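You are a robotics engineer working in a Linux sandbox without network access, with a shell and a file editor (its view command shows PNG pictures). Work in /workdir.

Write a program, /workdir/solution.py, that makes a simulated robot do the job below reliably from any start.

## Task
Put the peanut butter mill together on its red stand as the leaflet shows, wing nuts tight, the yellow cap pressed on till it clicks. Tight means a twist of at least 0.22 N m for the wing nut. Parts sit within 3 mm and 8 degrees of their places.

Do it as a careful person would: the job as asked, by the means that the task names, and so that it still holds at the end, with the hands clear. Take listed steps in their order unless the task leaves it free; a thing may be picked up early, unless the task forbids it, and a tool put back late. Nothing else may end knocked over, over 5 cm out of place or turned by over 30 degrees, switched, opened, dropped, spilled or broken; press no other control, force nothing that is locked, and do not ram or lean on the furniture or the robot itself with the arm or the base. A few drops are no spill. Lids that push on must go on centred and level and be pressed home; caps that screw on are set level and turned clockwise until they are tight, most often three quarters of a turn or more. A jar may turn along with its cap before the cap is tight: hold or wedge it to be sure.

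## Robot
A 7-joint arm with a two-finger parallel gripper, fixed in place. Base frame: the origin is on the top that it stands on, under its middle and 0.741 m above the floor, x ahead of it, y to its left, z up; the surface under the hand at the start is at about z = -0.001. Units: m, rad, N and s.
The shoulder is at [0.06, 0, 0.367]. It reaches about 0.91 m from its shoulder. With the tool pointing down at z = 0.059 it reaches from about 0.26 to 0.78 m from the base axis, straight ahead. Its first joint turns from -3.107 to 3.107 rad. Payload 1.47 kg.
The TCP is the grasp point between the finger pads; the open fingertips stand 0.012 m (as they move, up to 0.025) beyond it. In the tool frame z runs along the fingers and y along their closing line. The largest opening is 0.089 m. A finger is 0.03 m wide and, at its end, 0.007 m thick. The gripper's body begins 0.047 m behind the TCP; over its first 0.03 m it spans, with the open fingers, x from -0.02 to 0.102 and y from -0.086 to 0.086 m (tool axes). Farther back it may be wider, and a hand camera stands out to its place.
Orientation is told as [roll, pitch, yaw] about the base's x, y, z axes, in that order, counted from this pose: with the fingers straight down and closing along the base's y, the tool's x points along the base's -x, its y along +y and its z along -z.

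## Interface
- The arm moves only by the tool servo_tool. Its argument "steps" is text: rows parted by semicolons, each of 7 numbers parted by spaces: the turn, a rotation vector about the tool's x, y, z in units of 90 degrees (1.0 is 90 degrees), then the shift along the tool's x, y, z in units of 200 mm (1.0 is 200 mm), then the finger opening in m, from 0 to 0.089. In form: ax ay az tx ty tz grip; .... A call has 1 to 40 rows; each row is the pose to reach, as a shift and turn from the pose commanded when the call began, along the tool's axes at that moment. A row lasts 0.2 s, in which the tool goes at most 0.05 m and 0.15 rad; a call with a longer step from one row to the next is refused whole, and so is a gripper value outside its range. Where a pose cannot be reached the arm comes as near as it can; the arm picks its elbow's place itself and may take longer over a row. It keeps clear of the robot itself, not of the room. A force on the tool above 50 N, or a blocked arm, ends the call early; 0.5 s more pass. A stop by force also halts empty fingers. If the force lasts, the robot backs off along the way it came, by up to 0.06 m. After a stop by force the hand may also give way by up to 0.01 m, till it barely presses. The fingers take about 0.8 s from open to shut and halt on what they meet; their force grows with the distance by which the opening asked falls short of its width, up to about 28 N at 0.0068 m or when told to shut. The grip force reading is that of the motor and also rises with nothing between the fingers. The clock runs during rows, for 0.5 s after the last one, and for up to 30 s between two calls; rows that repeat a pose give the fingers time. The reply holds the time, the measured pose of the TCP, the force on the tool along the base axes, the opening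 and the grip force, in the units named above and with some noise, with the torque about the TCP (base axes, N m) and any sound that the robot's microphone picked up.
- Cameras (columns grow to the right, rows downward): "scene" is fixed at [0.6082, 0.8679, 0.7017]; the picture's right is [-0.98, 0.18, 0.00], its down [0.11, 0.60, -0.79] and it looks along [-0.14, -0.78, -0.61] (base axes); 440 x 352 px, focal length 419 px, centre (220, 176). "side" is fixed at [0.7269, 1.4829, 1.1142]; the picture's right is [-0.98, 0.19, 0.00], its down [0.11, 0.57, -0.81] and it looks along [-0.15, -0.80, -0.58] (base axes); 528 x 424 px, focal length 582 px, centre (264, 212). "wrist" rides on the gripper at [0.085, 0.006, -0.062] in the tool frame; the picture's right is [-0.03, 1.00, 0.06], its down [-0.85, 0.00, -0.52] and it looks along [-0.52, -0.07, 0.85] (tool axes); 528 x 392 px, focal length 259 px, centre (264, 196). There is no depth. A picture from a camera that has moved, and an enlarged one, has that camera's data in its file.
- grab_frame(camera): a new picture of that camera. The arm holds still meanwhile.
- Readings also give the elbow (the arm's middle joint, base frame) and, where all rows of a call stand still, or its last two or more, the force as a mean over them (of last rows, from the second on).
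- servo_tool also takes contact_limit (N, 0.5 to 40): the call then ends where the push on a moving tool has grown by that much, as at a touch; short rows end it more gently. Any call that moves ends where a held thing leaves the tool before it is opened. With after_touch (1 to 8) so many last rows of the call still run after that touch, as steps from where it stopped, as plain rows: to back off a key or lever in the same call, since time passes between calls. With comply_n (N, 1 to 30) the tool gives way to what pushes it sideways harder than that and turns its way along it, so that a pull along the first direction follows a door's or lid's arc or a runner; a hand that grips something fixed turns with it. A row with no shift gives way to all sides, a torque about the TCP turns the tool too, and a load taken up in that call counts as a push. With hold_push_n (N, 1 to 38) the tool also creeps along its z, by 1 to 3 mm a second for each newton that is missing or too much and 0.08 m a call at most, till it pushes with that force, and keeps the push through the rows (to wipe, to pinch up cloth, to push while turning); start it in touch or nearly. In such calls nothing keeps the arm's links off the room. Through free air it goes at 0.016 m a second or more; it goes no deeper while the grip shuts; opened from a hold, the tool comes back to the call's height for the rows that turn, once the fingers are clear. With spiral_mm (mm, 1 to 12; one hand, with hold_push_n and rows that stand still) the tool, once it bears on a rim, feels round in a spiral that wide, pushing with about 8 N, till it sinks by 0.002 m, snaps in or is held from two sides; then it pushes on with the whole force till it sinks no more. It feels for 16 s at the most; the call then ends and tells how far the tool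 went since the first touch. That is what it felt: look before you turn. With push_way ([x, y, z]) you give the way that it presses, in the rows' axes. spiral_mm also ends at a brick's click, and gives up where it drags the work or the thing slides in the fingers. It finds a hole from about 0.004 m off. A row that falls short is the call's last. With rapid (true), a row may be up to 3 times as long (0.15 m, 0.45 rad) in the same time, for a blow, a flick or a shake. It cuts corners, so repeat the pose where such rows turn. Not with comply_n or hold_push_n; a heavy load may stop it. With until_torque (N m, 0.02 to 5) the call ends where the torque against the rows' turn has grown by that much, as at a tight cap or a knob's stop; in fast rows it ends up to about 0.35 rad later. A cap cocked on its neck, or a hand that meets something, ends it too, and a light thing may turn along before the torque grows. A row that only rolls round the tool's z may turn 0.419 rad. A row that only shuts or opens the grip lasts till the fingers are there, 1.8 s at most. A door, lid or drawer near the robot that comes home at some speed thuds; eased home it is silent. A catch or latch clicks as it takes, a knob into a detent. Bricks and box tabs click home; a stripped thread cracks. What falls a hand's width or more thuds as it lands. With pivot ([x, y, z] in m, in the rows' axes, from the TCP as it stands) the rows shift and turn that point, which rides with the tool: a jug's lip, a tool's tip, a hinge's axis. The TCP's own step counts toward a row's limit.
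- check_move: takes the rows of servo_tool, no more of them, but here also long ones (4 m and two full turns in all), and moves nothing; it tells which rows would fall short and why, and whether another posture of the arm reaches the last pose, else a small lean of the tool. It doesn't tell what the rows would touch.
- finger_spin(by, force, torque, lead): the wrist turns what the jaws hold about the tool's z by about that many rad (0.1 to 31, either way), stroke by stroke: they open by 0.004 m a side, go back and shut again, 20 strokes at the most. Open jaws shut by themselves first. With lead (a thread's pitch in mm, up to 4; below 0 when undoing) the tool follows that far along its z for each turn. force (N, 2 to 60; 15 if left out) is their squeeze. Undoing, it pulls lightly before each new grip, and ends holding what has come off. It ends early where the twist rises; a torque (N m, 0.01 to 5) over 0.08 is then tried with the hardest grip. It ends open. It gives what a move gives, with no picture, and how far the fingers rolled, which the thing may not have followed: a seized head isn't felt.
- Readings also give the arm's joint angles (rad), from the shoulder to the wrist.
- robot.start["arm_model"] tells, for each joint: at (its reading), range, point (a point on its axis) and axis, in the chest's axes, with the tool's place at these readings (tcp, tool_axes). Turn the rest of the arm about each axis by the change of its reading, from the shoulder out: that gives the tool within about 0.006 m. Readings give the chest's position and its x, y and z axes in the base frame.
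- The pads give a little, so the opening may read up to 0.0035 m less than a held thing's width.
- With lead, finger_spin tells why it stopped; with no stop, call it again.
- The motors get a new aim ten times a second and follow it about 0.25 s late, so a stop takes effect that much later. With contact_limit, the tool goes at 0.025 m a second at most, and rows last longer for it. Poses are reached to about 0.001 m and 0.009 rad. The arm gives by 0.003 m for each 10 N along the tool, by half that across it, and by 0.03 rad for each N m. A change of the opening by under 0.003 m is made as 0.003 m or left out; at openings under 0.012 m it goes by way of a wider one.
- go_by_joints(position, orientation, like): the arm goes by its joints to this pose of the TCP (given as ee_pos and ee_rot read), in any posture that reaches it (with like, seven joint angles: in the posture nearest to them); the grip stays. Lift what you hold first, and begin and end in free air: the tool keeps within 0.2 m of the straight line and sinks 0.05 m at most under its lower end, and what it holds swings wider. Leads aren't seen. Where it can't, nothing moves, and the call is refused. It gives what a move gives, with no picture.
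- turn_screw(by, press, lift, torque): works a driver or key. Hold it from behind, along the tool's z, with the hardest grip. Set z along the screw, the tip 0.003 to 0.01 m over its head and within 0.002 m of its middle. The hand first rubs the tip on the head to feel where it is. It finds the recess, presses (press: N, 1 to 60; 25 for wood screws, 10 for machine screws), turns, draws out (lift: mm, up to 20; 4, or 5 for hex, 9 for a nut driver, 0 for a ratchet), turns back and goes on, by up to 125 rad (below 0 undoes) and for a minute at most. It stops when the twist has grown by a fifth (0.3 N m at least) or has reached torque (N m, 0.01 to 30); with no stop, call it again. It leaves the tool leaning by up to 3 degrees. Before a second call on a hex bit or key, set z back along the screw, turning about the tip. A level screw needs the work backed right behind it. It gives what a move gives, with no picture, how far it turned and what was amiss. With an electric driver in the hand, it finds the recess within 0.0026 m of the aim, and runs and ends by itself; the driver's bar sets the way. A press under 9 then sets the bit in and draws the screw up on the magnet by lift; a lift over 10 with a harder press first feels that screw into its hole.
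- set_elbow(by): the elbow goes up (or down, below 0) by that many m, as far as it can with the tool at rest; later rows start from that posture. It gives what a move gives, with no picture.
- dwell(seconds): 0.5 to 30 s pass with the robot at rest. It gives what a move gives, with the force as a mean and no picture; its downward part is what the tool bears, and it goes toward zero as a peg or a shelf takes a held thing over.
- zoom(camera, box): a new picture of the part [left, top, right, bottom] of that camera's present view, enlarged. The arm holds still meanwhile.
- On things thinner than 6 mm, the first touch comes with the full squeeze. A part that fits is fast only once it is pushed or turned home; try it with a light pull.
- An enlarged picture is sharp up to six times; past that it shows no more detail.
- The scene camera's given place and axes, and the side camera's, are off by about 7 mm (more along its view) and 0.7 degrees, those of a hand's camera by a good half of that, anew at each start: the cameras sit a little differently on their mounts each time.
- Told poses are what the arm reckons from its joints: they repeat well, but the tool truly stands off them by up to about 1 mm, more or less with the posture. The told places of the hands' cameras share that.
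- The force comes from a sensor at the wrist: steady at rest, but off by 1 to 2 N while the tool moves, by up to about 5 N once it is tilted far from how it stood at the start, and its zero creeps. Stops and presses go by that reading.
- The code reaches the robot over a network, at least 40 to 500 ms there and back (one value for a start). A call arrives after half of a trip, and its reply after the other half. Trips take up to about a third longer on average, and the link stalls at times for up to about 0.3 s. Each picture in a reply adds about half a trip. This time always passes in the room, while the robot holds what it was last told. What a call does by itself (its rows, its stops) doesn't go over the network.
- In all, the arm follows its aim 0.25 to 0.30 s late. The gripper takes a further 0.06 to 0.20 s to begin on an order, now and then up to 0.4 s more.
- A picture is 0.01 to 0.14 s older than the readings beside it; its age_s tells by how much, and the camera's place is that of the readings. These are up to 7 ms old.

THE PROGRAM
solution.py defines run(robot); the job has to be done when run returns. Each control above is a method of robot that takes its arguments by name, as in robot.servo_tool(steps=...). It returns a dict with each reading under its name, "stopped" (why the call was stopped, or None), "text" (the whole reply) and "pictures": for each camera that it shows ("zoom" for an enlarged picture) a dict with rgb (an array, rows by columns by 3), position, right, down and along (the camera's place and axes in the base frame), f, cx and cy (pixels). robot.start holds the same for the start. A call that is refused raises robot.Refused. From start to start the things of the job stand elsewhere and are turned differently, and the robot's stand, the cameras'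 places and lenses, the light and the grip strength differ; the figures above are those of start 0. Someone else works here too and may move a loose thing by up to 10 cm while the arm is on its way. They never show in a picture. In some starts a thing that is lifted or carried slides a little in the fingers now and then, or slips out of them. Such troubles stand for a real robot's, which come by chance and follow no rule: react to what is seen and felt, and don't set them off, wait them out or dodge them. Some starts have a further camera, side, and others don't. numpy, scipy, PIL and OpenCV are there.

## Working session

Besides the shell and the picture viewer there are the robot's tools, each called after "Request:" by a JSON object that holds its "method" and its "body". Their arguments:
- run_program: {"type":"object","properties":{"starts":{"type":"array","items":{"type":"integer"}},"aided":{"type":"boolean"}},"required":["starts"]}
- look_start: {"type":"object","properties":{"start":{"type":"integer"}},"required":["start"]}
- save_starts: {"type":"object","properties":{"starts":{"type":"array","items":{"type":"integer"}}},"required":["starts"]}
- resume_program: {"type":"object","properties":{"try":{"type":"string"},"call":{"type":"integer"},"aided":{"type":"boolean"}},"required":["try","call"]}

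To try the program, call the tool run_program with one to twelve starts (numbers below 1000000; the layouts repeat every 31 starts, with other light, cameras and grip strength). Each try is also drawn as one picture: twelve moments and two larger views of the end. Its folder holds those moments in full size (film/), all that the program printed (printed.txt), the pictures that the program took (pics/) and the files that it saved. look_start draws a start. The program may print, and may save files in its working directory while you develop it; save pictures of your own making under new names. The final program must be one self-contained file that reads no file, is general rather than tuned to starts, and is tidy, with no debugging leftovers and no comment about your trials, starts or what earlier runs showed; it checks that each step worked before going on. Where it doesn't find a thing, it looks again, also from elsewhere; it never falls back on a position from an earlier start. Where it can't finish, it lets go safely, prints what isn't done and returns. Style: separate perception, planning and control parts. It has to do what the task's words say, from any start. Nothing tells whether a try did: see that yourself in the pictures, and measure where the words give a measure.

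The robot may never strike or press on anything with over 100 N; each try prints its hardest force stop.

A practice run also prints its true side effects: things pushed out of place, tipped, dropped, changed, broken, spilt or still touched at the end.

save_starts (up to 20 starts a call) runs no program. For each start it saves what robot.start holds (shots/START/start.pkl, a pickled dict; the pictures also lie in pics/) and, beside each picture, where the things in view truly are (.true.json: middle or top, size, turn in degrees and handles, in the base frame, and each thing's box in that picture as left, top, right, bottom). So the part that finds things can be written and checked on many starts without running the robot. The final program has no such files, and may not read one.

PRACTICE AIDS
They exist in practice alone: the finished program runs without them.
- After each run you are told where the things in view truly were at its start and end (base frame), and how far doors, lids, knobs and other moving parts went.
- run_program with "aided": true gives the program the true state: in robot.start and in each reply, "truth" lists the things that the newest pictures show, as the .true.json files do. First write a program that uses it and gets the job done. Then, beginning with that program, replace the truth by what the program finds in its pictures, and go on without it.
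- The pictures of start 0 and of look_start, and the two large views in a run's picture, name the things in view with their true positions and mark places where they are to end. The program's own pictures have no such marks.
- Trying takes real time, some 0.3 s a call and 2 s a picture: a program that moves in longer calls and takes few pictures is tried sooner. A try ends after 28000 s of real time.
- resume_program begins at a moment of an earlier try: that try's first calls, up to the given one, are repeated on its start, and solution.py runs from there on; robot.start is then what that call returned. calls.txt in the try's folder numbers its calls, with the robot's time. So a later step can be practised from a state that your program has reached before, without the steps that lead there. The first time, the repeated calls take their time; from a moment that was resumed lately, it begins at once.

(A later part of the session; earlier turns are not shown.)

```bash
cd /workdir && ls && wc -l src/*.py && cat dev/build.sh && cat dev/t22.py
```

```text
__pycache__
dev
pics
runs
shots
solution.py
src
start0
v
   341 src/10_base.py
   117 src/20_shapes.py
   227 src/30_view.py
   341 src/35_survey.py
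    46 src/37_inhand.py
   220 src/50_plan.py
   357 src/52_grasp.py
   103 src/60_control.py
    41 src/62_eye.py
   110 src/64_scout.py
   311 src/66_fitter.py
    80 src/70_job.py
  2294 total
#!/bin/bash
# build.sh            -> final solution.py ;  build.sh dev/x.py -> src + harness + x
cd /workdir
if [ $# = 0 ]; then cat src/*.py > solution.py; else cat src/*.py > solution.py; printf '\nfinal_run = globals().get("run")\n' >> solution.py; cat dev/harness.py "$@" >> solution.py; fi
python3 -m py_compile solution.py && wc -l solution.py
# offline planner test on scenes made from the truth:  t22.py layouts...
exec(open('/workdir/dev/rv.py').read())
T=pickle.load(open('dev/truth.pkl','rb')); S=pickle.load(open('dev/stands.pkl','rb'))
def scene_of(k):
    st=pickle.load(open(f'shots/{k}/start.pkl','rb')); rb=Replay([(0,0,st)]); arm=Arm(rb); eye=Eye(rb,arm); tt=list(T[k])
    sc_=[t for t in tt if t['name']=='mill spindle'][0]['size'][2]/.1604; z=np.median([t['foot_top_z'][0] for t in tt])
    stand=Body(STAND,Pose(np.r_[S[k][0][:2],z],turn(Z*S[k][1])),sc_); L=[t for t in tt if t['name']=='leaflet']
    leaf=Body(LEAFLET,Pose(np.r_[L[0]['centre'][:2],z],turn(Z*np.radians(L[0]['yaw']))) if L else stand.pose@Pose(.37*Y))
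    global find_table_edge
    find_table_edge=lambda *a: leaf.pose.apply(np.array([(-.9,-.8,0),(.9,-.8,0),(.9,.11,0),(-.9,.11,0)]))
    d=f'runs/010_start{k}'
    if os.path.exists(d): lp,lR,ls,E=pickle.load(open(d+'/leaf.pkl','rb')); leaf=Body(LEAFLET,Pose(np.r_[lp[:2],z],lR),ls)
    sc=Scene(stand,leaf,None)
    for t in tt:
        kind=NAMES.get(t['name'])
        if kind:
            b=kind.resting(np.r_[t['centre'][:2],z+(.005*sc_ if kind is SPINDLE else 0)],turn(Z*np.radians(t['yaw']))@turn(X*np.radians(90*(kind is NUT))),sc_); sc.missing(kind)[0].body=b
    for p in sc.missing(BLOCK): p.body=BLOCK.resting(np.r_[sc.of_kind(SPINDLE)[0].body.middle[:2],z],np.eye(3),sc_)
    return arm,eye,sc
def desc(pl,t):
    f=lambda a:'l%.2f y%d c%.1f'%(np.arctan2(a.path[0].R[2,0],-a.path[0].R[2,2]),np.degrees(wrap(heading(a.path[0].R[:,1])+np.pi/2-pl.model.bearing(a.path[0].p))),a.cost)
    return f'[w{t.grip.width:.0f} {f(t.source)} > {f(t.target)} ={t.cost:.1f}]'
def tipof(m,q,r):
    qs=[a+s*(b-a) for a,b in zip([q,*r],r) for s in np.linspace(0,1,9)]; u=np.array([m.forward(x)[0].R[2] for x in qs]); line=unit(np.linspace(u[0],u[-1],40))
    return np.arccos(np.clip((u@line.T).max(1),-1,1)).max()
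def fall(part,t,sc):
    g=t.goal; k=part.kind; place=np.r_[g.middle[:2],sc.table_z]
    if t.grip is ENDWAYS: return k.resting(place,turn(Z*heading(g.pose.R[:,2])),g.scale)
    if k is CRANK or k is SPINDLE:
        return k.resting(place,g.pose.R if g.pose.tilt>.6 else turn(Z*g.pose.yaw),g.scale)
    P=min(k.postures,key=lambda P:abs(Pose(R=P).tilt-g.pose.tilt))
    if k is NUT and abs(P[2,2])<.1: P=k.postures[3+np.random.randint(2)]
    return k.resting(place,turn(Z*(g.pose.yaw if abs(P[2,2])>.99 else heading(g.pose.R[:,2])+np.pi/2))@P,g.scale)
def simulate(arm,eye,sc,name):
    pl=Planner(arm.model,sc,eye.mount); out=[]; q=arm.model.home; T0=time.time(); nl=0; ns=0
    for st in STEPS:
        parts=[p for p in sc.of_kind(st.kind) if not p.fitted]; part=parts[0]; o=''; t0=time.time(); t=None; k=0
        if part.body and (not os.environ.get('K') or os.environ['K'] in st.kind.name):
          o='r%.2f '%arm.model.span(part.body.middle)
          for k in range(4):
            t=pl.to_seat(part,st); fin=bool(t)
            t=t or pl.to_table(part)
            if not t: o+=' NONE'; break
            o+=desc(pl,t); ns+=not fin
            q1=arm.model.solve(t.source.path[-1]); r1=plan_route(arm.model,pl.room(),q,q1,t.source.opening)
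            q=arm.model.solve(t.target.path[-1]); r2=plan_route(arm.model,pl.room(part),q1,q,t.grip.width*MM*sc.scale,part.body.at(t.source.path[0].inverse()@part.body.pose))
            if not(r1 and r2): o+=' NOROUTE%d%d'%(bool(r1),bool(r2))
            elif tipof(arm.model,q1,r2)>.2: o+=' NOTSTEADY%.2f'%tipof(arm.model,q1,r2)
            nl+=len(r1 or [])+len(r2 or []); part.body=t.goal if fin else fall(part,t,sc)
            if fin: break
          else: o+=' LOOP'
        part.body=pl.seat(st); part.fitted=True
        if t and os.environ.get('V') or 'NO' in o or 'LOOP' in o or k>1 or t and t.cost>2.5: out.append(f'  {st.kind.name} {o} {time.time()-t0:.0f}s')
    print(name,round(time.time()-T0),'s legs',nl,'stagings',ns,''.join('\n'+o for o in out),flush=True)
if __name__=='__main__':
    for k in sys.argv[1:]: simulate(*scene_of(int(k)),k)
```

```bash
cd /workdir && cat src/10_base.py src/20_shapes.py
```

```text
"""Assembles the peanut butter mill on its red stand.

Parts of this file, in order: geometry, the shapes of the things, perception,
planning, control, and the job itself.
"""
import itertools
import re
from dataclasses import dataclass, field, replace
from functools import cached_property, lru_cache

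import cv2
import numpy as np
from scipy.ndimage import distance_transform_edt
from scipy.optimize import least_squares
from scipy.sparse.csgraph import dijkstra
from scipy.spatial import cKDTree
from scipy.spatial.transform import Rotation

MM = 0.001
X, Y, Z = np.eye(3)
TOOL_DOWN = np.diag([-1.0, 1.0, -1.0])


# =============================================================================
# Geometry
# =============================================================================

def turn(vector):
    """The rotation matrix of a rotation vector."""
    return cv2.Rodrigues(np.asarray(vector, float))[0]


def turn_vector(matrix):
    return Rotation.from_matrix(matrix).as_rotvec()


def norm(vector):
    return np.sqrt(np.einsum("...i,...i", vector, vector))


def unit(vector):
    return vector / np.maximum(norm(vector), 1e-12)[..., None]


def wrap(angle, period=2 * np.pi):
    return (angle + period / 2) % period - period / 2


def heading(vector):
    return np.arctan2(vector[1], vector[0])


def towards(angle):
    """The level unit vector(s) with that heading."""
    return np.stack([np.cos(angle), np.sin(angle), np.zeros_like(angle)], -1)


def between(a, b):
    """The shortest rotation that takes the unit vector a to b."""
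    axis = np.cross(a, b)
    return turn(unit(axis) * np.arctan2(norm(axis), a @ b))


def leaning(yaw, lean=0.0):
    """Tool axes with a level closing line and the camera's side towards yaw.

    The fingers point down, and by the lean towards the camera's side.
    """
    return turn(Z * (yaw + np.pi)) @ turn(Y * lean) @ TOOL_DOWN


def lean_of(axes):
    """The lean of tool axes whose closing line is level."""
    return np.arctan2(axes[2, 0], -axes[2, 2])


def circle(count, period=2 * np.pi):
    return np.arange(count) * period / count


@dataclass(frozen=True, eq=False)
class Pose:
    p: np.ndarray = field(default_factory=lambda: np.zeros(3))
    R: np.ndarray = field(default_factory=lambda: np.eye(3))

    def __matmul__(self, other):
        return Pose(self.p + self.R @ other.p, self.R @ other.R)

    def inverse(self):
        return Pose(-self.R.T @ self.p, self.R.T)

    def apply(self, points):
        return points @ self.R.T + self.p

    def local(self, points):
        return (points - self.p) @ self.R

    def shifted(self, shift):
        return Pose(self.p + shift, self.R)

    def turned(self, vector, about=None):
        about = self.p if about is None else about
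        rotation = turn(vector)
        return Pose(about + rotation @ (self.p - about), rotation @ self.R)

    def blend(self, other, share):
        return Pose(self.p + share * (other.p - self.p),
                    self.R @ turn(share * turn_vector(self.R.T @ other.R)))

    def apart(self, other):
        """Distance and angle to another pose."""
        return norm(other.p - self.p), norm(turn_vector(self.R.T @ other.R))

    @property
    def yaw(self):
        return heading(self.R[:, 0])

    @property
    def tilt(self):
        return np.arccos(np.clip(self.R[2, 2], -1, 1))


@dataclass
class Solid:
    """A convex piece of a shape, or a convex hole in it."""
    normals: np.ndarray
    offsets: np.ndarray
    creases: np.ndarray
    tangents: np.ndarray
    skin: np.ndarray
    hole: bool = False
    lathe: tuple = None

    def __post_init__(self):
        self.middle = (self.skin.min(0) + self.skin.max(0)) / 2
        self.radius = norm(self.skin - self.middle).max() + 1 * MM

    def depth(self, points):
        return (self.offsets[:, None] - self.normals @ points.T).min(0)

    def span(self, starts, rays):
        """Where each ray enters and leaves, as shares of its length."""
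        slack = 0.05 * MM if self.hole else -0.05 * MM
        rate = self.normals @ rays.T + 1e-14
        share = ((self.offsets + slack)[:, None] - self.normals @ starts.T) / rate
        entering = rate < 0
        return np.where(entering, share, -np.inf).max(0), np.where(entering, np.inf, share).min(0)


def passing(thing, directions, eye):
    """Which of the lines of sight pass through the ball round a solid or a body."""
    away = thing.middle - eye
    return away @ away - (directions @ away) ** 2 < thing.radius ** 2


def spaced(length, step, least=1):
    """Evenly spread shares between 0 and 1, about a step apart on that length."""
    count = max(least, int(round(length / step)))
    return (np.arange(count) + 0.5) / count


def cone(r0, z0, z1, r1=None, at=(0, 0), hole=False, sharp=(True, True), step=1.5):
    """A cylinder or a cut cone about z (mm); sharp tells which of its rims are edges."""
    r1 = r0 if r1 is None else r1
    middle, slope = np.array([*at, 0.0]), (r1 - r0) / (z1 - z0)
    sides = 48 if max(r0, r1) > 20 else 24
    fit = 1.0 if hole else np.cos(np.pi / sides)
    normals = towards(np.arange(sides) * 2 * np.pi / sides) - slope * fit * Z
    offsets = normals @ middle + fit * (r0 - slope * z0)
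    creases, tangents, skin = [np.zeros((0, 3))], [np.zeros((0, 3))], []
    for radius, z, is_edge in zip((r0, r1), (z0, z1), sharp):
        if is_edge:
            out = towards(2 * np.pi * spaced(2 * np.pi * radius, step, 24))
            creases.append(middle + radius * out + z * Z)
            tangents.append(np.cross(Z, out))
    outline = np.array([(0, z0), (r0, z0), (r1, z1), (0, z1)], float)
    for a, b in zip(outline, outline[1:]):
        for radius, z in np.linspace(a, b, int(norm(b - a) / 4) + 2):
            skin.append(middle + z * Z
                        + radius * towards(2 * np.pi * spaced(2 * np.pi * radius, 4)))
    length = norm(normals)
    return Solid(np.vstack([normals / length[:, None], Z, -Z]),
                 np.r_[offsets / length, z1, -z0] * MM, np.vstack(creases) * MM,
                 np.vstack(tangents), np.vstack(skin) * MM, hole,
                 None if hole else (middle * MM, r0 * MM, slope, z0 * MM, z1 * MM, step * MM))


def prism(corners, z0, z1, frame=Pose(), hole=False, sharp=True, step=1.5):
    """A convex polygon (mm, anticlockwise) drawn out along the z of its frame (mm)."""
    corners = np.c_[np.array(corners, float), np.zeros(len(corners))]
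    sides = np.roll(corners, -1, 0) - corners
    normals = np.vstack([unit(np.cross(sides, Z)), Z, -Z])
    offsets = np.r_[(normals[:-2] * corners).sum(1), z1, -z0]
    lines = [(c + z * Z, s) for c, s in zip(corners, sides) for z in (z0, z1)]
    lines += [(c + z0 * Z, (z1 - z0) * Z) for c in corners if z1 - z0 > 5]
    creases = [a + spaced(norm(s), step)[:, None] * s for a, s in lines]
    tangents = [np.tile(unit(s), (len(c), 1)) for c, (_, s) in zip(creases, lines)]
    gap = max(4.0, step)
    skin = creases + [c + z * Z + np.linspace(0, 1, int(norm(s) / gap) + 2)[:, None] * s
                      for c, s in zip(corners, sides)
                      for z in np.linspace(z0, z1, int((z1 - z0) / gap) + 2)]
    low, high = corners.min(0), corners.max(0)
    face = np.array(list(itertools.product(np.arange(low[0], high[0], gap),
                                           np.arange(low[1], high[1], gap), (z0, z1))))
    skin.append(face[(face @ normals[:-2].T < offsets[:-2]).all(1)])
    normals = normals @ frame.R.T
    shown = slice(None if sharp else 0)
    return Solid(normals, (offsets + normals @ frame.p) * MM,
                 frame.apply(np.vstack(creases))[shown] * MM,
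                 np.vstack(tangents)[shown] @ frame.R.T, frame.apply(np.vstack(skin)) * MM, hole)


def box(x0, x1, y0, y1, z0, z1, **options):
    return prism([(x0, y0), (x1, y0), (x1, y1), (x0, y1)], z0, z1, **options)


def hexagon(flats, z0, z1, **options):
    """A hexagonal prism with that width across its flats, two of them facing along x."""
    corners = towards((np.arange(6) + 0.5) * np.pi / 3)[:, :2] * flats / np.sqrt(3)
    return prism(corners, z0, z1, **options)


class Shape:
    """A union of convex solids, less its holes."""

    def __init__(self, *solids):
        self.pieces = [s for s in solids if not s.hole]
        self.holes = [s for s in solids if s.hole]
        creases = np.vstack([s.creases for s in solids])
        real = self.on_surface(creases)
        self.creases = creases[real]
        self.tangents = np.vstack([s.tangents for s in solids])[real]
        skin = np.vstack([s.skin for s in solids])
        backed = np.maximum(self.depth(skin + 0.5 * MM * Z), self.depth(skin - 0.5 * MM * Z)) > -0.3 * MM
        skin = skin[self.on_surface(skin) & backed]
        self.low, self.high = skin.min(0), skin.max(0)
        self.skin = skin[np.unique(np.round(skin / (2 * MM)), axis=0, return_index=True)[1]]
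        self.middle = (self.low + self.high) / 2
        self.radius = norm(skin - self.middle).max()

    def depth(self, points):
        """How far inside the points lie; below 0 outside."""
        depth = np.max([s.depth(points) for s in self.pieces], 0)
        for hole in self.holes:
            depth = np.minimum(depth, -hole.depth(points))
        return depth

    def on_surface(self, points):
        return np.abs(self.depth(points)) < 0.2 * MM

    def edges(self, eye):
        """Points and tangents of the creases and of the outline as seen from the eye."""
        points, tangents = [np.zeros((0, 3))], [np.zeros((0, 3))]
        for middle, r0, slope, z0, z1, step in (s.lathe for s in self.pieces if s.lathe):
            away = eye - middle
            cosine = (r0 + slope * (away[2] - z0)) / max(norm(away[:2]), 1e-9)
            if abs(cosine) > 0.97:
                continue
            for side in (-1, 1):
                out = towards(heading(away) + side * np.arccos(cosine))
                line = (slope * out + Z) * (z1 - z0)
                shares = spaced(norm(line), step)[:, None]
                points.append(middle + r0 * out + z0 * Z + shares * line)
                tangents.append(np.tile(unit(line), (len(shares), 1)))
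        points, tangents = np.vstack(points), np.vstack(tangents)
        real = self.on_surface(points)
        return np.vstack([self.creases, points[real]]), np.vstack([self.tangents, tangents[real]])

    def hides(self, points, eye):
        """Which of the points this shape hides from the eye."""
        rays = eye - points
        first, directions = 0.3 * MM / norm(rays), unit(rays)
        hidden = np.zeros(len(points), bool)
        for piece in self.pieces:
            near = np.flatnonzero(passing(piece, directions, eye) & ~hidden)
            if not len(near):
                continue
            enter, leave = piece.span(points[near], rays[near])
            enter, leave = np.maximum(enter, first[near]), np.minimum(leave, 1.0)
            near, enter, leave = (values[enter < leave] for values in (near, enter, leave))
            gaps = [hole.span(points[near], rays[near]) for hole in self.holes
                    if len(near) and norm(hole.middle - piece.middle) < hole.radius + piece.radius]
            for start, end in gaps * min(len(gaps), 3):
                enter = np.where((start <= enter) & (enter < end), end, enter)
            hidden[near] = enter < leave
        return hidden


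@dataclass(frozen=True, eq=False)
class Body:
    """A shape of some size at some pose."""
    shape: Shape
    pose: Pose
    scale: float = 1.0

    def at(self, pose):
        return replace(self, pose=pose)

    def point(self, *mm):
        return self.pose.apply(np.array(mm) * MM * self.scale)

    @cached_property
    def middle(self):
        return self.pose.apply(self.shape.middle * self.scale)

    @property
    def radius(self):
        return self.shape.radius * self.scale

    @cached_property
    def skin(self):
        return self.pose.apply(self.shape.skin * self.scale)

    @property
    def ground(self):
        """The place under its middle, as low as its lowest point."""
        return np.r_[self.middle[:2], self.skin[:, 2].min()]

    def overlaps(self, other):
        if norm(self.middle - other.middle) > self.radius + other.radius:
            return False
        return any((b.shape.depth(b.pose.local(a.skin[::3]) / b.scale) > 2 * MM).sum() > 3
                   for a, b in ((self, other), (other, self))) or norm(self.middle - other.middle) < 8 * MM

    def edges(self, eye):
        points, tangents = self.shape.edges(self.pose.local(eye) / self.scale)
        return self.pose.apply(points * self.scale), tangents @ self.pose.R.T

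    def may_hide(self, other, eye):
        sight, away = other.middle - eye, self.middle - eye
        return norm(away - np.clip(away @ sight / (sight @ sight), 0, 1) * sight) < self.radius + other.radius

    def hides(self, points, eye):
        near = passing(self, unit(points - eye), eye)
        hidden = np.zeros(len(points), bool)
        if near.any():
            hidden[near] = self.shape.hides(self.pose.local(points[near]) / self.scale,
                                            self.pose.local(eye) / self.scale)
        return hidden


# =============================================================================
# The shapes of the things (mm, at full size; z up from each one's foot)
# =============================================================================

STUD_X, BOWL_FLOOR = 72.3, 66.0
ON_EDGE = Pose(R=turn(X * np.pi / 2))
SIDEWAYS = Pose(R=np.column_stack([Y, Z, X]))


def stand_shape():
    solids = [box(-83, 83, -60.5, 60.5, 0, 10, step=4), cone(32, 10, 59, 25, sharp=(0, 0), step=30),
              cone(57, 59, 96, sharp=(0, 1)), cone(52, 66, 96, hole=True),
              cone(10.4, 65, 66, 11.4, hole=True), cone(10.4, 35, 67, hole=True, sharp=(0, 0)),
              box(-14.5, 14.5, -59, -42, 66, 99, hole=True, sharp=False),
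              prism([(-86, 49), (-53, 60), (-54, 65.5), (-87, 53)], -15, 15, SIDEWAYS, sharp=False)]
    for side in (-1, 1):
        stud = (side * STUD_X, 0)
        solids += [box(*sorted((side * 54, side * 84.3)), -11, 11, 68, 80, step=4),
                   cone(4, 80, 135, at=stud, sharp=(0, 0)), cone(4, 135, 136, 3, at=stud, sharp=(0, 1)),
                   prism([(-86, 50), (-54, 61), (-58, 78.5), (-90.5, 67.5)],
                         *sorted((side * 14.5, side * 18)), SIDEWAYS, step=3)]
        solids += [cone(6, 10, 15, at=(side * 68.3, y), sharp=(0, 0), step=9) for y in (-45.6, 45.6)]
    return Shape(*solids)


def nut_shape():
    wing = np.array([(7.5, 2), (12.3, 3.8), (18.6, 12.6), (18.6, 20.3), (14.3, 21.6), (7.5, 9.6)])
    return Shape(cone(8.5, 0, 10.8, step=1), prism(wing, -2, 2, ON_EDGE, step=1),
                 prism(wing[::-1] * [-1, 1], -2, 2, ON_EDGE, step=1), cone(4.4, 0, 10.8, hole=True))


def upper_shape():
    solids = [cone(46, 0, 8.9), cone(26, 8.9, 25.4), cone(21.85, 0, 25.4, hole=True)]
    for side in (-1, 1):
        eye = (side * STUD_X, 0)
        solids += [box(*sorted((side * 44, side * 66)), -8.5, 8.5, 0.3, 8.4),
                   cone(11.9, 0, 8.9, at=eye), cone(4.55, -1, 8.9, at=eye, hole=True)]
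    return Shape(*solids)


def bore(radius, top):
    """A round hole with a bevel at its top."""
    return cone(radius, -1, top + 1, hole=True), cone(radius, top - 1, top, radius + 1.05, hole=True)


def hex_bore(top):
    return hexagon(12.7, -1, top, hole=True, step=0.8)


def rests(*tilts, roll=0):
    """The axes of a thing that is rolled about its own axis and then tilted about x (degrees)."""
    return tuple(turn(X * np.radians(tilt)) @ turn(Z * np.radians(roll)) for tilt in tilts)


@dataclass(frozen=True, eq=False)
class Kind:
    """A kind of loose thing.

    It looks the same after a turn by period about its axis (0 if round). It may rest
    in any of the postures, the usual one first. Its lightness and warmth, as colour()
    gives them, lie within the given bounds.
    """
    name: str
    shape: Shape
    period: float
    postures: tuple
    count: int = 1
    lightness: tuple = (-9, 9)
    warmth: tuple = (-9, 9)

    def resting(self, place, rotation, scale):
        """This thing with its middle over a place on a level surface."""
        body = Body(self.shape, Pose(R=rotation), scale)
        return body.at(body.pose.shifted(place - body.ground))


STAND = stand_shape()
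LEAFLET = Shape(prism([(-95, 0), (96, 0), (53, 265.5)], -210, 210, SIDEWAYS, step=8))
WALL = Shape(box(-1000, 1000, 110, 130, 0, 1000, step=30))
CAMERA_POST = np.array([-90, 165, 0]) * MM
ROBOT_BASE = Shape(box(-138, 137, -130, 218, 64, 100, step=6), cone(120, -10, 64, step=30),
                   cone(66, 100, 112, at=(60, 0), step=30), cone(55, 112, 300, at=(60, 0), step=30))

HEX = np.pi / 3
BUSH = Kind("brass bush", Shape(cone(10, 0, 21.7), cone(16, 21.7, 30.7), *bore(6.2, 30.7)),
            0, rests(0, 74.5, 180), warmth=(0.3, 9))
RING = Kind("white ring", Shape(cone(16, 0, 8), *bore(6.55, 8)), 0, rests(0, 90),
            lightness=(-0.2, 9), warmth=(-9, 0.35))
SPINDLE = Kind("spindle", Shape(cone(5.9, 0, 36), cone(11.7, 36, 41), hexagon(12, 41, 144.2, step=2.5),
                                cone(4.5, 144.2, 158.8, sharp=(0, 1)), cone(4.5, 158.8, 160.4, 2.9, sharp=(0, 1))),
               HEX, rests(93))
BLOCK = Kind("spindle block", Shape(box(-37.5, 37.5, -37.5, 37.5, 0, 41, step=3)), np.pi / 2, rests(0))
PLATE = Kind("toothed plate", Shape(cone(42, 0, 8.7), cone(14, 8.7, 21.2), hex_bore(21.2)), HEX, rests(0, 180))
WORM = Kind("feed worm", Shape(cone(10.5, 0, 66, sharp=(0, 1)), cone(16.5, 4, 38, sharp=(0, 0), step=40),
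                               hex_bore(66)), HEX, rests(0, 93))
SPACER = Kind("black spacer", Shape(cone(9, 0, 17.9), *bore(4.5, 17.9)), 0, rests(0, 90), 2,
              lightness=(-9, -0.3), warmth=(-0.05, 9))
UPPER = Kind("upper plate", upper_shape(), np.pi, rests(0, 180))
SPRING = Kind("blue spring", Shape(cone(6.7, 0, 1.6, 7.85, sharp=(0, 0), step=9), cone(7.85, 1.6, 14.7, sharp=(1, 0)),
                                   cone(7.85, 14.7, 15.7, 7.3, sharp=(0, 1)), cone(5.55, -1, 15.7, hole=True)),
              0, rests(0, 90), 2, warmth=(-9, -0.1))
NUT = Kind("wing nut", nut_shape(), np.pi, rests(90, 0, 121) + rests(90, roll=19) + rests(90, roll=-19), 2,
           warmth=(-0.1, 0.6))
HOPPER = Kind("hopper", Shape(cone(21.3, 0, 11), cone(26.5, 11, 14.1), cone(21.3, 14, 16, sharp=(0, 0)),
                              cone(21.3, 16, 47, 50, sharp=(0, 0)), cone(50, 47, 59),
                              cone(18.3, -1, 17, hole=True, sharp=(0, 0)), cone(18.3, 16.3, 47.5, 47.5, hole=True),
                              cone(47.5, 47.5, 59, hole=True, sharp=(0, 1))), 0, rests(0, 58.6, 180))
CRANK = Kind("crank", Shape(cone(12.5, 0, 20), hex_bore(20), box(9, 110, -7.3, 7.3, 0, 7, step=2.5),
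                            cone(11, 7, 53, 12.3, at=(103, 0), sharp=(0, 1), step=2.5),
                            cone(12.3, 53, 60, 5, at=(103, 0), sharp=(0, 0), step=9)),
             2 * np.pi, rests(0, 90, -90))
CAP = Kind("yellow cap", Shape(cone(11.45, 0, 13), cone(11.45, 13, 16, 8.5, sharp=(0, 1)),
                               cone(5, 0, 12.5, hole=True)),
           0, rests(0, 90, 180), lightness=(-0.2, 9), warmth=(0.3, 9))
KINDS = (UPPER, HOPPER, PLATE, BLOCK, SPINDLE, CRANK, WORM, BUSH, RING, NUT, CAP, SPACER, SPRING)
```

```bash
cd /workdir && cat src/30_view.py src/37_inhand.py src/62_eye.py src/64_scout.py
```

```text
# =============================================================================
# Perception: pictures, and fitting shapes to their edges
# =============================================================================

TONES = np.log(np.arange(256, dtype=np.float32) + 40)


class View:
    """A picture with the pose of its camera, and the hand as it stood then."""

    def __init__(self, picture, correction=Pose(), hand=None):
        axes = np.column_stack([picture[k] for k in ("right", "down", "along")])
        self.told = Pose(np.array(picture["position"], float), turn(turn_vector(axes)))
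        self.pose = self.told @ correction
        self.rgb = np.ascontiguousarray(picture["rgb"])
        self.f = float(picture["f"])
        self.centre = np.array([picture["cx"], picture["cy"]]) - 0.5
        self.size = np.array(self.rgb.shape[1::-1])
        self.hand = hand

    def project(self, points):
        local = self.pose.local(points)
        return local[..., :2] / np.maximum(local[..., 2:], 1e-4) * self.f + self.centre

    def rays(self, pixels):
        flat = (np.asarray(pixels, float) - self.centre) / self.f
        return np.concatenate([flat, np.ones_like(flat[..., :1])], -1) @ self.pose.R.T

    def on_level(self, pixels, z):
        rays = self.rays(pixels)
        return self.pose.p + rays * (z - self.pose.p[2]) / np.minimum(rays[..., 2:], -1e-3)

    def shows(self, pixels, margin=2):
        return ((pixels >= margin) & (pixels <= self.size - 1 - margin)).all(-1)

    def open_pixels(self, bodies=()):
        """A mask of the pixels that the hand and these bodies leave free."""
        mask = np.ones(self.size[::-1], np.uint8)
        for body in (self.hand, *bodies):
            for piece in body.shape.pieces:
                points = body.pose.apply(piece.skin * body.scale)
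                points = points[self.pose.local(points)[:, 2] > 0.015]
                if len(points):
                    hull = cv2.convexHull(self.project(points).astype(np.int32))
                    cv2.fillConvexPoly(mask, hull, 0)
                    cv2.polylines(mask, [hull], True, 0, int(5 * MM / self.pixel_size(points.mean(0))) + 2)
        return mask

    def pixel_size(self, point):
        return max(self.pose.local(point)[2], 0.02) / self.f

    @lru_cache(maxsize=16)
    def smooth(self, sigma):
        """The blurred picture, with its dark tones spread out."""
        return cv2.GaussianBlur(cv2.LUT(self.rgb, TONES), (0, 0), sigma)

    @lru_cache(maxsize=28)
    def grain(self, sigma):
        """Per pixel the doubled angle of its edge, as a vector up to 1 long for a clear edge."""
        gx, gy = (cv2.Sobel(self.smooth(sigma), cv2.CV_32F, *d, scale=0.125) for d in ((1, 0), (0, 1)))
        xx, yy, xy = (cv2.transform(product, np.ones((1, 3))) for product in (gx * gx, gy * gy, gx * gy))
        floor = 5 * float(np.median((xx + yy)[::3, ::3])) + 1e-6
        return cv2.merge([part / (xx + yy + floor) for part in (xx - yy, 2 * xy)]), floor


def sample(image, pixels):
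    """The image's values at these pixels."""
    flat = pixels.reshape(-1, 2).astype(np.float32)
    grid = np.resize(flat, (len(flat) // 1024 + 1, 1024, 2))
    values = cv2.remap(image, grid, None, cv2.INTER_LINEAR, borderMode=cv2.BORDER_REPLICATE)
    return values.reshape(-1, *image.shape[2:])[:len(flat)].reshape(pixels.shape[:-1] + image.shape[2:])


@dataclass
class Outline:
    """The edge points of a body that a view shows; share is what others leave of them."""
    points: np.ndarray
    pixels: np.ndarray
    normals: np.ndarray
    weights: np.ndarray
    share: float

    def doubled(self):
        nx, ny = self.normals.T
        return np.c_[nx * nx - ny * ny, 2 * nx * ny]


def outline(body, view, others=()):
    eye = view.pose.p
    points, tangents = body.edges(eye)
    weights = norm(np.cross(tangents, unit(points - eye)))
    own = ~body.hides(points, eye) & (weights > 0.15)
    points, tangents, weights = points[own], tangents[own], weights[own]
    pixels = view.project(points)
    seen = view.shows(pixels)
    for other in (*others, view.hand):
        if other is not None and seen.any() and other.may_hide(body, eye):
            seen[seen] = ~other.hides(points[seen], eye)
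    along = unit(view.project(points + tangents * 0.1 * MM) - pixels)[seen]
    return Outline(points[seen], pixels[seen], along[:, ::-1] * [1, -1], weights[seen],
                   weights[seen].sum() / max(weights.sum(), 1e-9))


def support(body, views, others=(), sigma=1.0):
    """How well the pictures' edges bear out the body (up to 1), and how much of it is in view."""
    total = weight = share = 0.0
    for view in views:
        line = outline(body, view, others)
        share += line.share / len(views)
        if len(line.points):
            steps = np.array([-1.0, 0.0, 1.0])[:, None, None] * line.normals
            agreement = (sample(view.grain(sigma)[0], line.pixels + steps) * line.doubled()).sum(-1)
            total += agreement.max(0) @ line.weights
            weight += line.weights.sum()
    return total / (weight + 3), share


def colour(body, views, others=()):
    """The body's lightness against its surroundings, and its warmth (red over blue)."""
    found = []
    for view in views:
        points = body.skin
        seen = view.shows(view.project(points))
        for other in (body, view.hand, *others):
            seen &= ~other.hides(points, view.pose.p)
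        if seen.sum() > 5:
            around = body.middle + 2 * body.radius * towards(circle(24))
            own, ground = (np.median(sample(view.smooth(0.5), view.project(p)), 0)
                           for p in (0.85 * points[seen] + 0.15 * body.middle, around))
            found.append((own[:2].mean() - ground[:2].mean(), own[0] - own[2]))
    return np.mean(found, 0) if found else np.zeros(2)


def edge_offsets(view, line, reach):
    """For each outline point: how far off (pixels) the nearest clear edge is, and how clear."""
    sigma = 0.8 if reach < 5 else 1.5
    steps = np.arange(-np.ceil(reach) - 1.5, np.ceil(reach) + 1.75, 0.5)
    across = line.pixels[:, None] + steps[None, :, None] * line.normals[:, None]
    along = (line.normals[:, ::-1] * [1, -1])[:, None]
    tones = sum(sample(view.smooth(sigma), across + k * along) for k in (-1.5, 0, 1.5)) / 3
    slope = norm(tones[:, 2:] - tones[:, :-2])
    before, here, after = slope[:, :-2], slope[:, 1:-1], slope[:, 2:]
    clear = here ** 2 / (here ** 2 + view.grain(sigma)[1])
    merit = np.where((here >= before) & (here >= after),
                     clear * here ** 0.3 * np.exp(-(steps[2:-2] / reach) ** 2), 0)
    pick = np.arange(len(merit)), merit.argmax(1)
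    bend = np.maximum(2 * here[pick] - before[pick] - after[pick], 1e-9)
    offsets = steps[2:-2][pick[1]] + np.clip(0.25 * (after[pick] - before[pick]) / bend, -0.5, 0.5)
    return offsets, np.where(merit[pick] > 0, clear[pick], 0)


FREEDOMS = ("x", "y", "z", "roll", "pitch", "yaw", "scale")


def refine(body, views, others=(), reach=2 * MM, axes=np.eye(3), **spreads):
    """Fits a body to the edges near its outline.

    The keywords name what may change (FREEDOMS, along and about the given axes) and
    by how much it is expected to.
    """
    free = [FREEDOMS.index(name) for name in spreads]
    prior = 1 / np.array(list(spreads.values())) ** 2
    moved = np.zeros(len(free))
    for narrowing in (1, 1, 0.6, 0.4, 0.2, 0, 0):
        matrix, vector, middle = np.diag(prior), -prior * moved, body.middle
        for view in views:
            line = outline(body, view, others)
            if len(line.points) < 5:
                continue
            pixels = np.clip(narrowing * reach / view.pixel_size(middle), 1.5, 25)
            offsets, clear = edge_offsets(view, line, pixels)
            local = view.pose.local(line.points)
            inward = -(line.normals * local[:, :2]).sum(1) / local[:, 2]
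            pull = np.c_[line.normals, inward] @ view.pose.R.T * (view.f / local[:, 2:])
            lever = line.points - middle
            rates = np.c_[pull @ axes, np.cross(lever, pull) @ axes, (lever * pull).sum(1)][:, free]
            weights = 0.3 * line.weights * clear / (1 + (offsets / (0.4 * pixels)) ** 2)
            matrix = matrix + rates.T @ (weights[:, None] * rates)
            vector = vector + rates.T @ (weights * offsets)
        step = np.zeros(7)
        step[free] = np.linalg.solve(matrix, vector)
        moved += step[free]
        pose = body.pose.turned(axes @ step[3:6], middle)
        pose = pose.shifted(axes @ step[:3] + step[6] * (pose.p - middle))
        body = Body(body.shape, pose, body.scale * (1 + step[6]))
    return body


def scan(bodies, views, reach, grain, others=(), plane=(X, Y), keep=1):
    """Slides each body over a plane and gives the best-fitting (score, body) pairs.

    The grain is the coarseness of the search, as a length.
    """
    steps = np.arange(-reach, reach + grain / 4, grain / 2)
    shifts = (steps[:, None, None] * plane[0] + steps[None, :, None] * plane[1]).reshape(-1, 3)
    shifts = shifts[norm(shifts) <= reach]
    middle, layers = bodies[0].middle, []
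    for view in views:
        wanted = 0.6 * grain / view.pixel_size(middle)
        sigma = min((1.0, 1.5, 2.2, 3.3, 5.0), key=lambda s: abs(np.log(s / wanted)))
        stride = max(1, int(sigma))
        half = int(1.3 * reach / view.pixel_size(middle) / stride) + 2
        padded = np.pad(view.grain(sigma)[0][::stride, ::stride], ((half,) * 2, (half,) * 2, (0, 0)))
        layers.append((view, stride, half, padded))
    found = []
    for body in bodies:
        total, weight = np.zeros(len(shifts)), 3.0
        for view, stride, half, padded in layers:
            line = outline(body, view, others)
            if len(line.points) < 5:
                continue
            cells = np.round(line.pixels / stride).astype(int)
            cells = np.minimum(cells, (view.size - 1) // stride)
            (u0, v0), (u1, v1) = cells.min(0), cells.max(0) + 1
            pattern = np.zeros((v1 - v0, u1 - u0, 2), np.float32)
            np.add.at(pattern, (cells[:, 1] - v0, cells[:, 0] - u0),
                      line.doubled() * line.weights[:, None])
            scores = cv2.matchTemplate(padded[v0:v1 + 2 * half, u0:u1 + 2 * half], pattern,
                                       cv2.TM_CCORR)
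            anchor = line.points.mean(0)
            total += sample(scores, (view.project(anchor + shifts) - view.project(anchor)) / stride + half)
            weight += line.weights.sum()
        best = total.argmax()
        found.append((total[best] / weight, body.at(body.pose.shifted(shifts[best]))))
    return sorted(found, key=lambda pair: -pair[0])[:keep]


# =============================================================================
# Perception: the part in the hand, and its place on the mill
# =============================================================================

def level_axes(tool):
    """Towards the camera's side, along the closing line, and up."""
    across = unit(tool.R[:, 1] * [1, 1, 0])
    return np.column_stack([np.cross(across, Z), across, Z])


def locate_held(body, view, others):
    """Where the picture shows a held part that should be as the body is, or None.

    The part may have stayed as it was, slid between the pads, or swung about the closing line.
    """
    axes, pads = level_axes(view.hand.pose), view.hand.pose.apply(0.02 * Z)

    def settle(guess, pitch):
        for _ in range(3):
            guess = refine(guess, [view], others, 1 * MM, axes, x=5 * MM, y=1 * MM, z=5 * MM, pitch=pitch, yaw=0.1)
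        return support(guess, [view], others)[0], guess

    def best_of(angles, pitch):
        guesses = [body.at(body.pose.turned(axes[:, 1] * angle, pads)) for angle in angles]
        guesses = [guess for _, guess in scan(guesses, [view], 0.012, 0.8 * MM, others, axes.T[::2], keep=2)]
        return max((settle(guess, pitch) for guess in (fit, *guesses)), key=lambda pair: pair[0])

    fit = refine(body, [view], others, 1.5 * MM, axes, x=1 * MM, y=1 * MM, yaw=0.1)
    score = support(fit, [view], others)[0]
    slid_score, slid = best_of([0], 0.001)
    if slid_score > score + 0.03 or slid_score > score and abs(slid.middle[2] - fit.middle[2]) > 2 * MM:
        score, fit = slid_score, slid
    swung_score, swung = best_of(np.linspace(-0.3, 0.3, 13) if score > 0.5 else np.linspace(-0.9, 0.9, 31), 0.1)
    if swung_score > score + 0.06 and body.pose.apart(swung.pose)[1] * body.radius > 1.5 * MM:
        score, fit = swung_score, swung
    return fit if score > 0.4 else None


def locate_host(host, view, others):
    """By how much the picture shows the stand or the spindle to be off its known place."""
    guesses = host, scan([host], [view], 3.5 * MM, 0.6 * MM, others)[0][1]
    fits = [refine(guess, [view], others, 1.2 * MM, x=1 * MM, y=1 * MM) for guess in guesses]
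    scores = [support(fit, [view], others)[0] - 20 * norm(fit.pose.p - host.pose.p) for fit in fits]
    return (fits[np.argmax(scores)].pose.p - host.pose.p) * (max(scores) > 0.45)


class Eye:
    """The wrist camera."""

    def __init__(self, robot, arm):
        self.robot, self.arm = robot, arm
        self.lens = View(robot.start["pictures"]["wrist"])
        self.told_mount = arm.tool.inverse() @ self.lens.told
        self.correction = Pose()

    @property
    def mount(self):
        return self.told_mount @ self.correction

    def enlarge(self, corner, size):
        box = [int(round(n)) for n in (*corner, *(corner + size))]
        return self.robot.zoom(camera="wrist", box=box)["pictures"]["zoom"]

    def view(self, picture):
        view = View(picture, self.correction)
        view.hand = Body(finger_shape(round(self.arm.width / MM)), view.told @ self.told_mount.inverse())
        return view

    def wide(self):
        return self.view(self.robot.grab_frame(camera="wrist")["pictures"]["wrist"])

    def quarters(self):
        size = 0.55 * self.lens.size
        return [self.view(self.enlarge((self.lens.size - size) * corner, size))
                for corner in itertools.product((0, 1), repeat=2)]

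    def close_up(self, points, margin):
        """An enlarged picture that holds these points, with a margin (a length) round them."""
        local = (self.arm.tool @ self.mount).local(np.atleast_2d(points))
        scale = self.lens.f / np.maximum(local[:, 2:], 0.02)
        low, high = ((local[:, :2] - margin) * scale).min(0), ((local[:, :2] + margin) * scale).max(0)
        finest = max(1 / 6, 0.16 * MM * scale.mean())
        size = self.lens.size * np.clip(((high - low) / self.lens.size).max(), finest, 1)
        corner = np.clip(self.lens.centre + (low + high - size) / 2, 0, self.lens.size - size)
        return self.view(self.enlarge(corner, size))


class Scout:
    """Takes the camera round the table."""

    def __init__(self, arm, eye):
        self.arm, self.eye = arm, eye
        self.variations = itertools.cycle(((1.0, 1.0, 0.0), (1.3, 0.85, 0.4), (0.6, 1.1, -0.4)))

    def sweep(self, angles):
        """The angles in the order that spares the wrist a long turn."""
        return angles[::-1] if self.arm.joints[6] < 0 else angles

    def pan(self, height):
        """Wide pictures all round the hand's place."""
        place, views = np.r_[self.arm.tool.p[:2], height], []
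        for angle in self.sweep((-2.36, -0.79, 0.79, 2.36)):
            pose = Pose(place, leaning(self.arm.model.bearing(place) + angle))
            joints = self.arm.model.solve(pose)
            if joints is not None and self.arm.swing_to(pose, joints):
                views.append(self.eye.wide())
        return views

    def circle(self, middle, radius, height, angles, room):
        """Stops with the camera looking down from each of some places round the middle."""
        mount, bearing = self.eye.mount, self.arm.model.bearing(middle)
        down = np.arctan2(-mount.R[0, 2], mount.R[2, 2])
        self.arm.grip(FULL_OPENING)
        for angle in self.sweep(angles):
            place = middle + radius * towards(bearing + angle) + height * Z
            for share, lean in ((0.6, down), (0.3, down), (0.6, 0.25), (0.3, 0.25), (0.3, 0.8)):
                axes = leaning(bearing + share * angle, lean)
                pose = Pose(place - axes @ mount.p, axes)
                if room.for_hand(pose, FULL_OPENING) > 0.025 and self.arm.travel(pose, room):
                    yield
                    break

    def fit_stand(self, stand, wides, close_ups, others, table_z=None):
        """Corrects the camera's mount in all these views, and the stand with it."""
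        self.eye.correction, table_z = calibrate(wides, stand.pose.p, table_z)
        for view in (*close_ups, *others):
            view.pose = view.told @ self.eye.correction
        stand = stand.at(Pose(np.r_[stand.pose.p[:2], table_z], stand.pose.R))
        guesses = [replace(stand, scale=scale) for scale in np.arange(0.88, 1.07, 0.02)]
        stand = scan(guesses, close_ups, 0.015, 2 * MM)[0][1]
        return refine(stand, close_ups, reach=3 * MM, x=0.01, y=0.01, yaw=0.1, scale=0.05)

    def touch_bowl(self, stand, room):
        """The height of the bowl's floor, by touch."""
        arm, opening = self.arm, 0.03
        floor = stand.point(0, 0, BOWL_FLOOR) + fingertip(opening) * Z
        bearing = arm.model.bearing(floor)
        pose = Pose(floor, leaning(bearing + wrap(stand.pose.yaw + np.pi / 2 - bearing, np.pi)))
        arm.grip(opening)
        if not (arm.travel(pose.shifted(0.11 * Z), room) and arm.move(pose.shifted(0.015 * Z))):
            raise Setback("the stand is out of reach")
        if arm.feel(pose.shifted(-0.015 * Z), 2.5):
            raise Setback("the stand's bowl is not where it was seen")
        height = arm.tool.p[2] - fingertip(arm.width)
        arm.move(pose.shifted(0.11 * Z))
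        return height

    def survey(self):
        """Finds the stand, the leaflet and the parts, and corrects the camera's mount."""
        pan, stand = [], None
        for height in (0.42, 0.52, 0.33):
            if not stand:
                pan += self.pan(height)
                stand = find_stand(pan, self.arm.tool.p)
        if not stand:
            raise Setback("the red stand is not to be seen")
        behind = stand.pose @ Pose(0.3 * Y)
        room = Room([stand, Body(LEAFLET, behind), Body(WALL, behind), Body(ROBOT_BASE, Pose())],
                    stand.pose.p[2], self.eye.mount)
        wides, quarters, close_ups = [], [], []
        for _ in self.circle(stand.pose.p, 0.2, 0.56, (-2.6, -1.57, -0.52, 0.52, 1.57, 2.6), room):
            wides.append(self.eye.wide())
            quarters += self.eye.quarters()
            close_ups.append(self.eye.close_up(stand.skin[::20], 0.008))
        if len(wides) < 2:
            raise Setback("the camera cannot be taken round the stand")
        stand = self.fit_stand(stand, pan + wides, close_ups, quarters)
        table_z = self.touch_bowl(stand, room) - BOWL_FLOOR * stand.scale * MM
        stand = self.fit_stand(stand, pan + wides, close_ups, quarters, table_z)
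        scene = Scene(stand, find_leaflet(pan + wides, stand) or Body(LEAFLET, behind), wides)
        scene.identify(wides, quarters, stand.pose.p, 0.55, fallen=False)
        return scene

    def search(self, planner, part, step):
        """Looks for a missing part: round the place where it was lost, then all over the table."""
        scene, room = planner.scene, planner.room()
        rounds = [(place, 0.1, 0.4, (-2.1, 0, 2.1), 0.25) for place in part.lost_at[-1:]]
        rounds += [(scene.stand.pose.p, 0.25, 0.5, (-2.7, -1.8, -0.9, 0, 0.9, 1.8, 2.7), 0.65)]
        wider, higher, further = next(self.variations)
        for place, radius, height, angles, half in rounds:
            wides, quarters = [], []
            span = np.clip(self.arm.model.span(place), 0.3, 0.6)
            middle = self.arm.model.shoulder + span * towards(self.arm.model.bearing(place))
            for _ in self.circle(np.r_[middle[:2], scene.table_z], wider * radius, higher * height,
                                 np.add(angles, further), room):
                wides.append(self.eye.wide())
                quarters += self.eye.quarters()
            scene.review(quarters)
            scene.spot_threaded(part, planner.seat(step), step.rise * scene.scale, quarters)
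            scene.identify(wides, quarters, place, half, fallen=True)
            if not part.body:
                scene.spot_on_mill(part, quarters)
            if part.body:
                return
        raise Setback(f"the {part.kind.name} is not to be seen")
```

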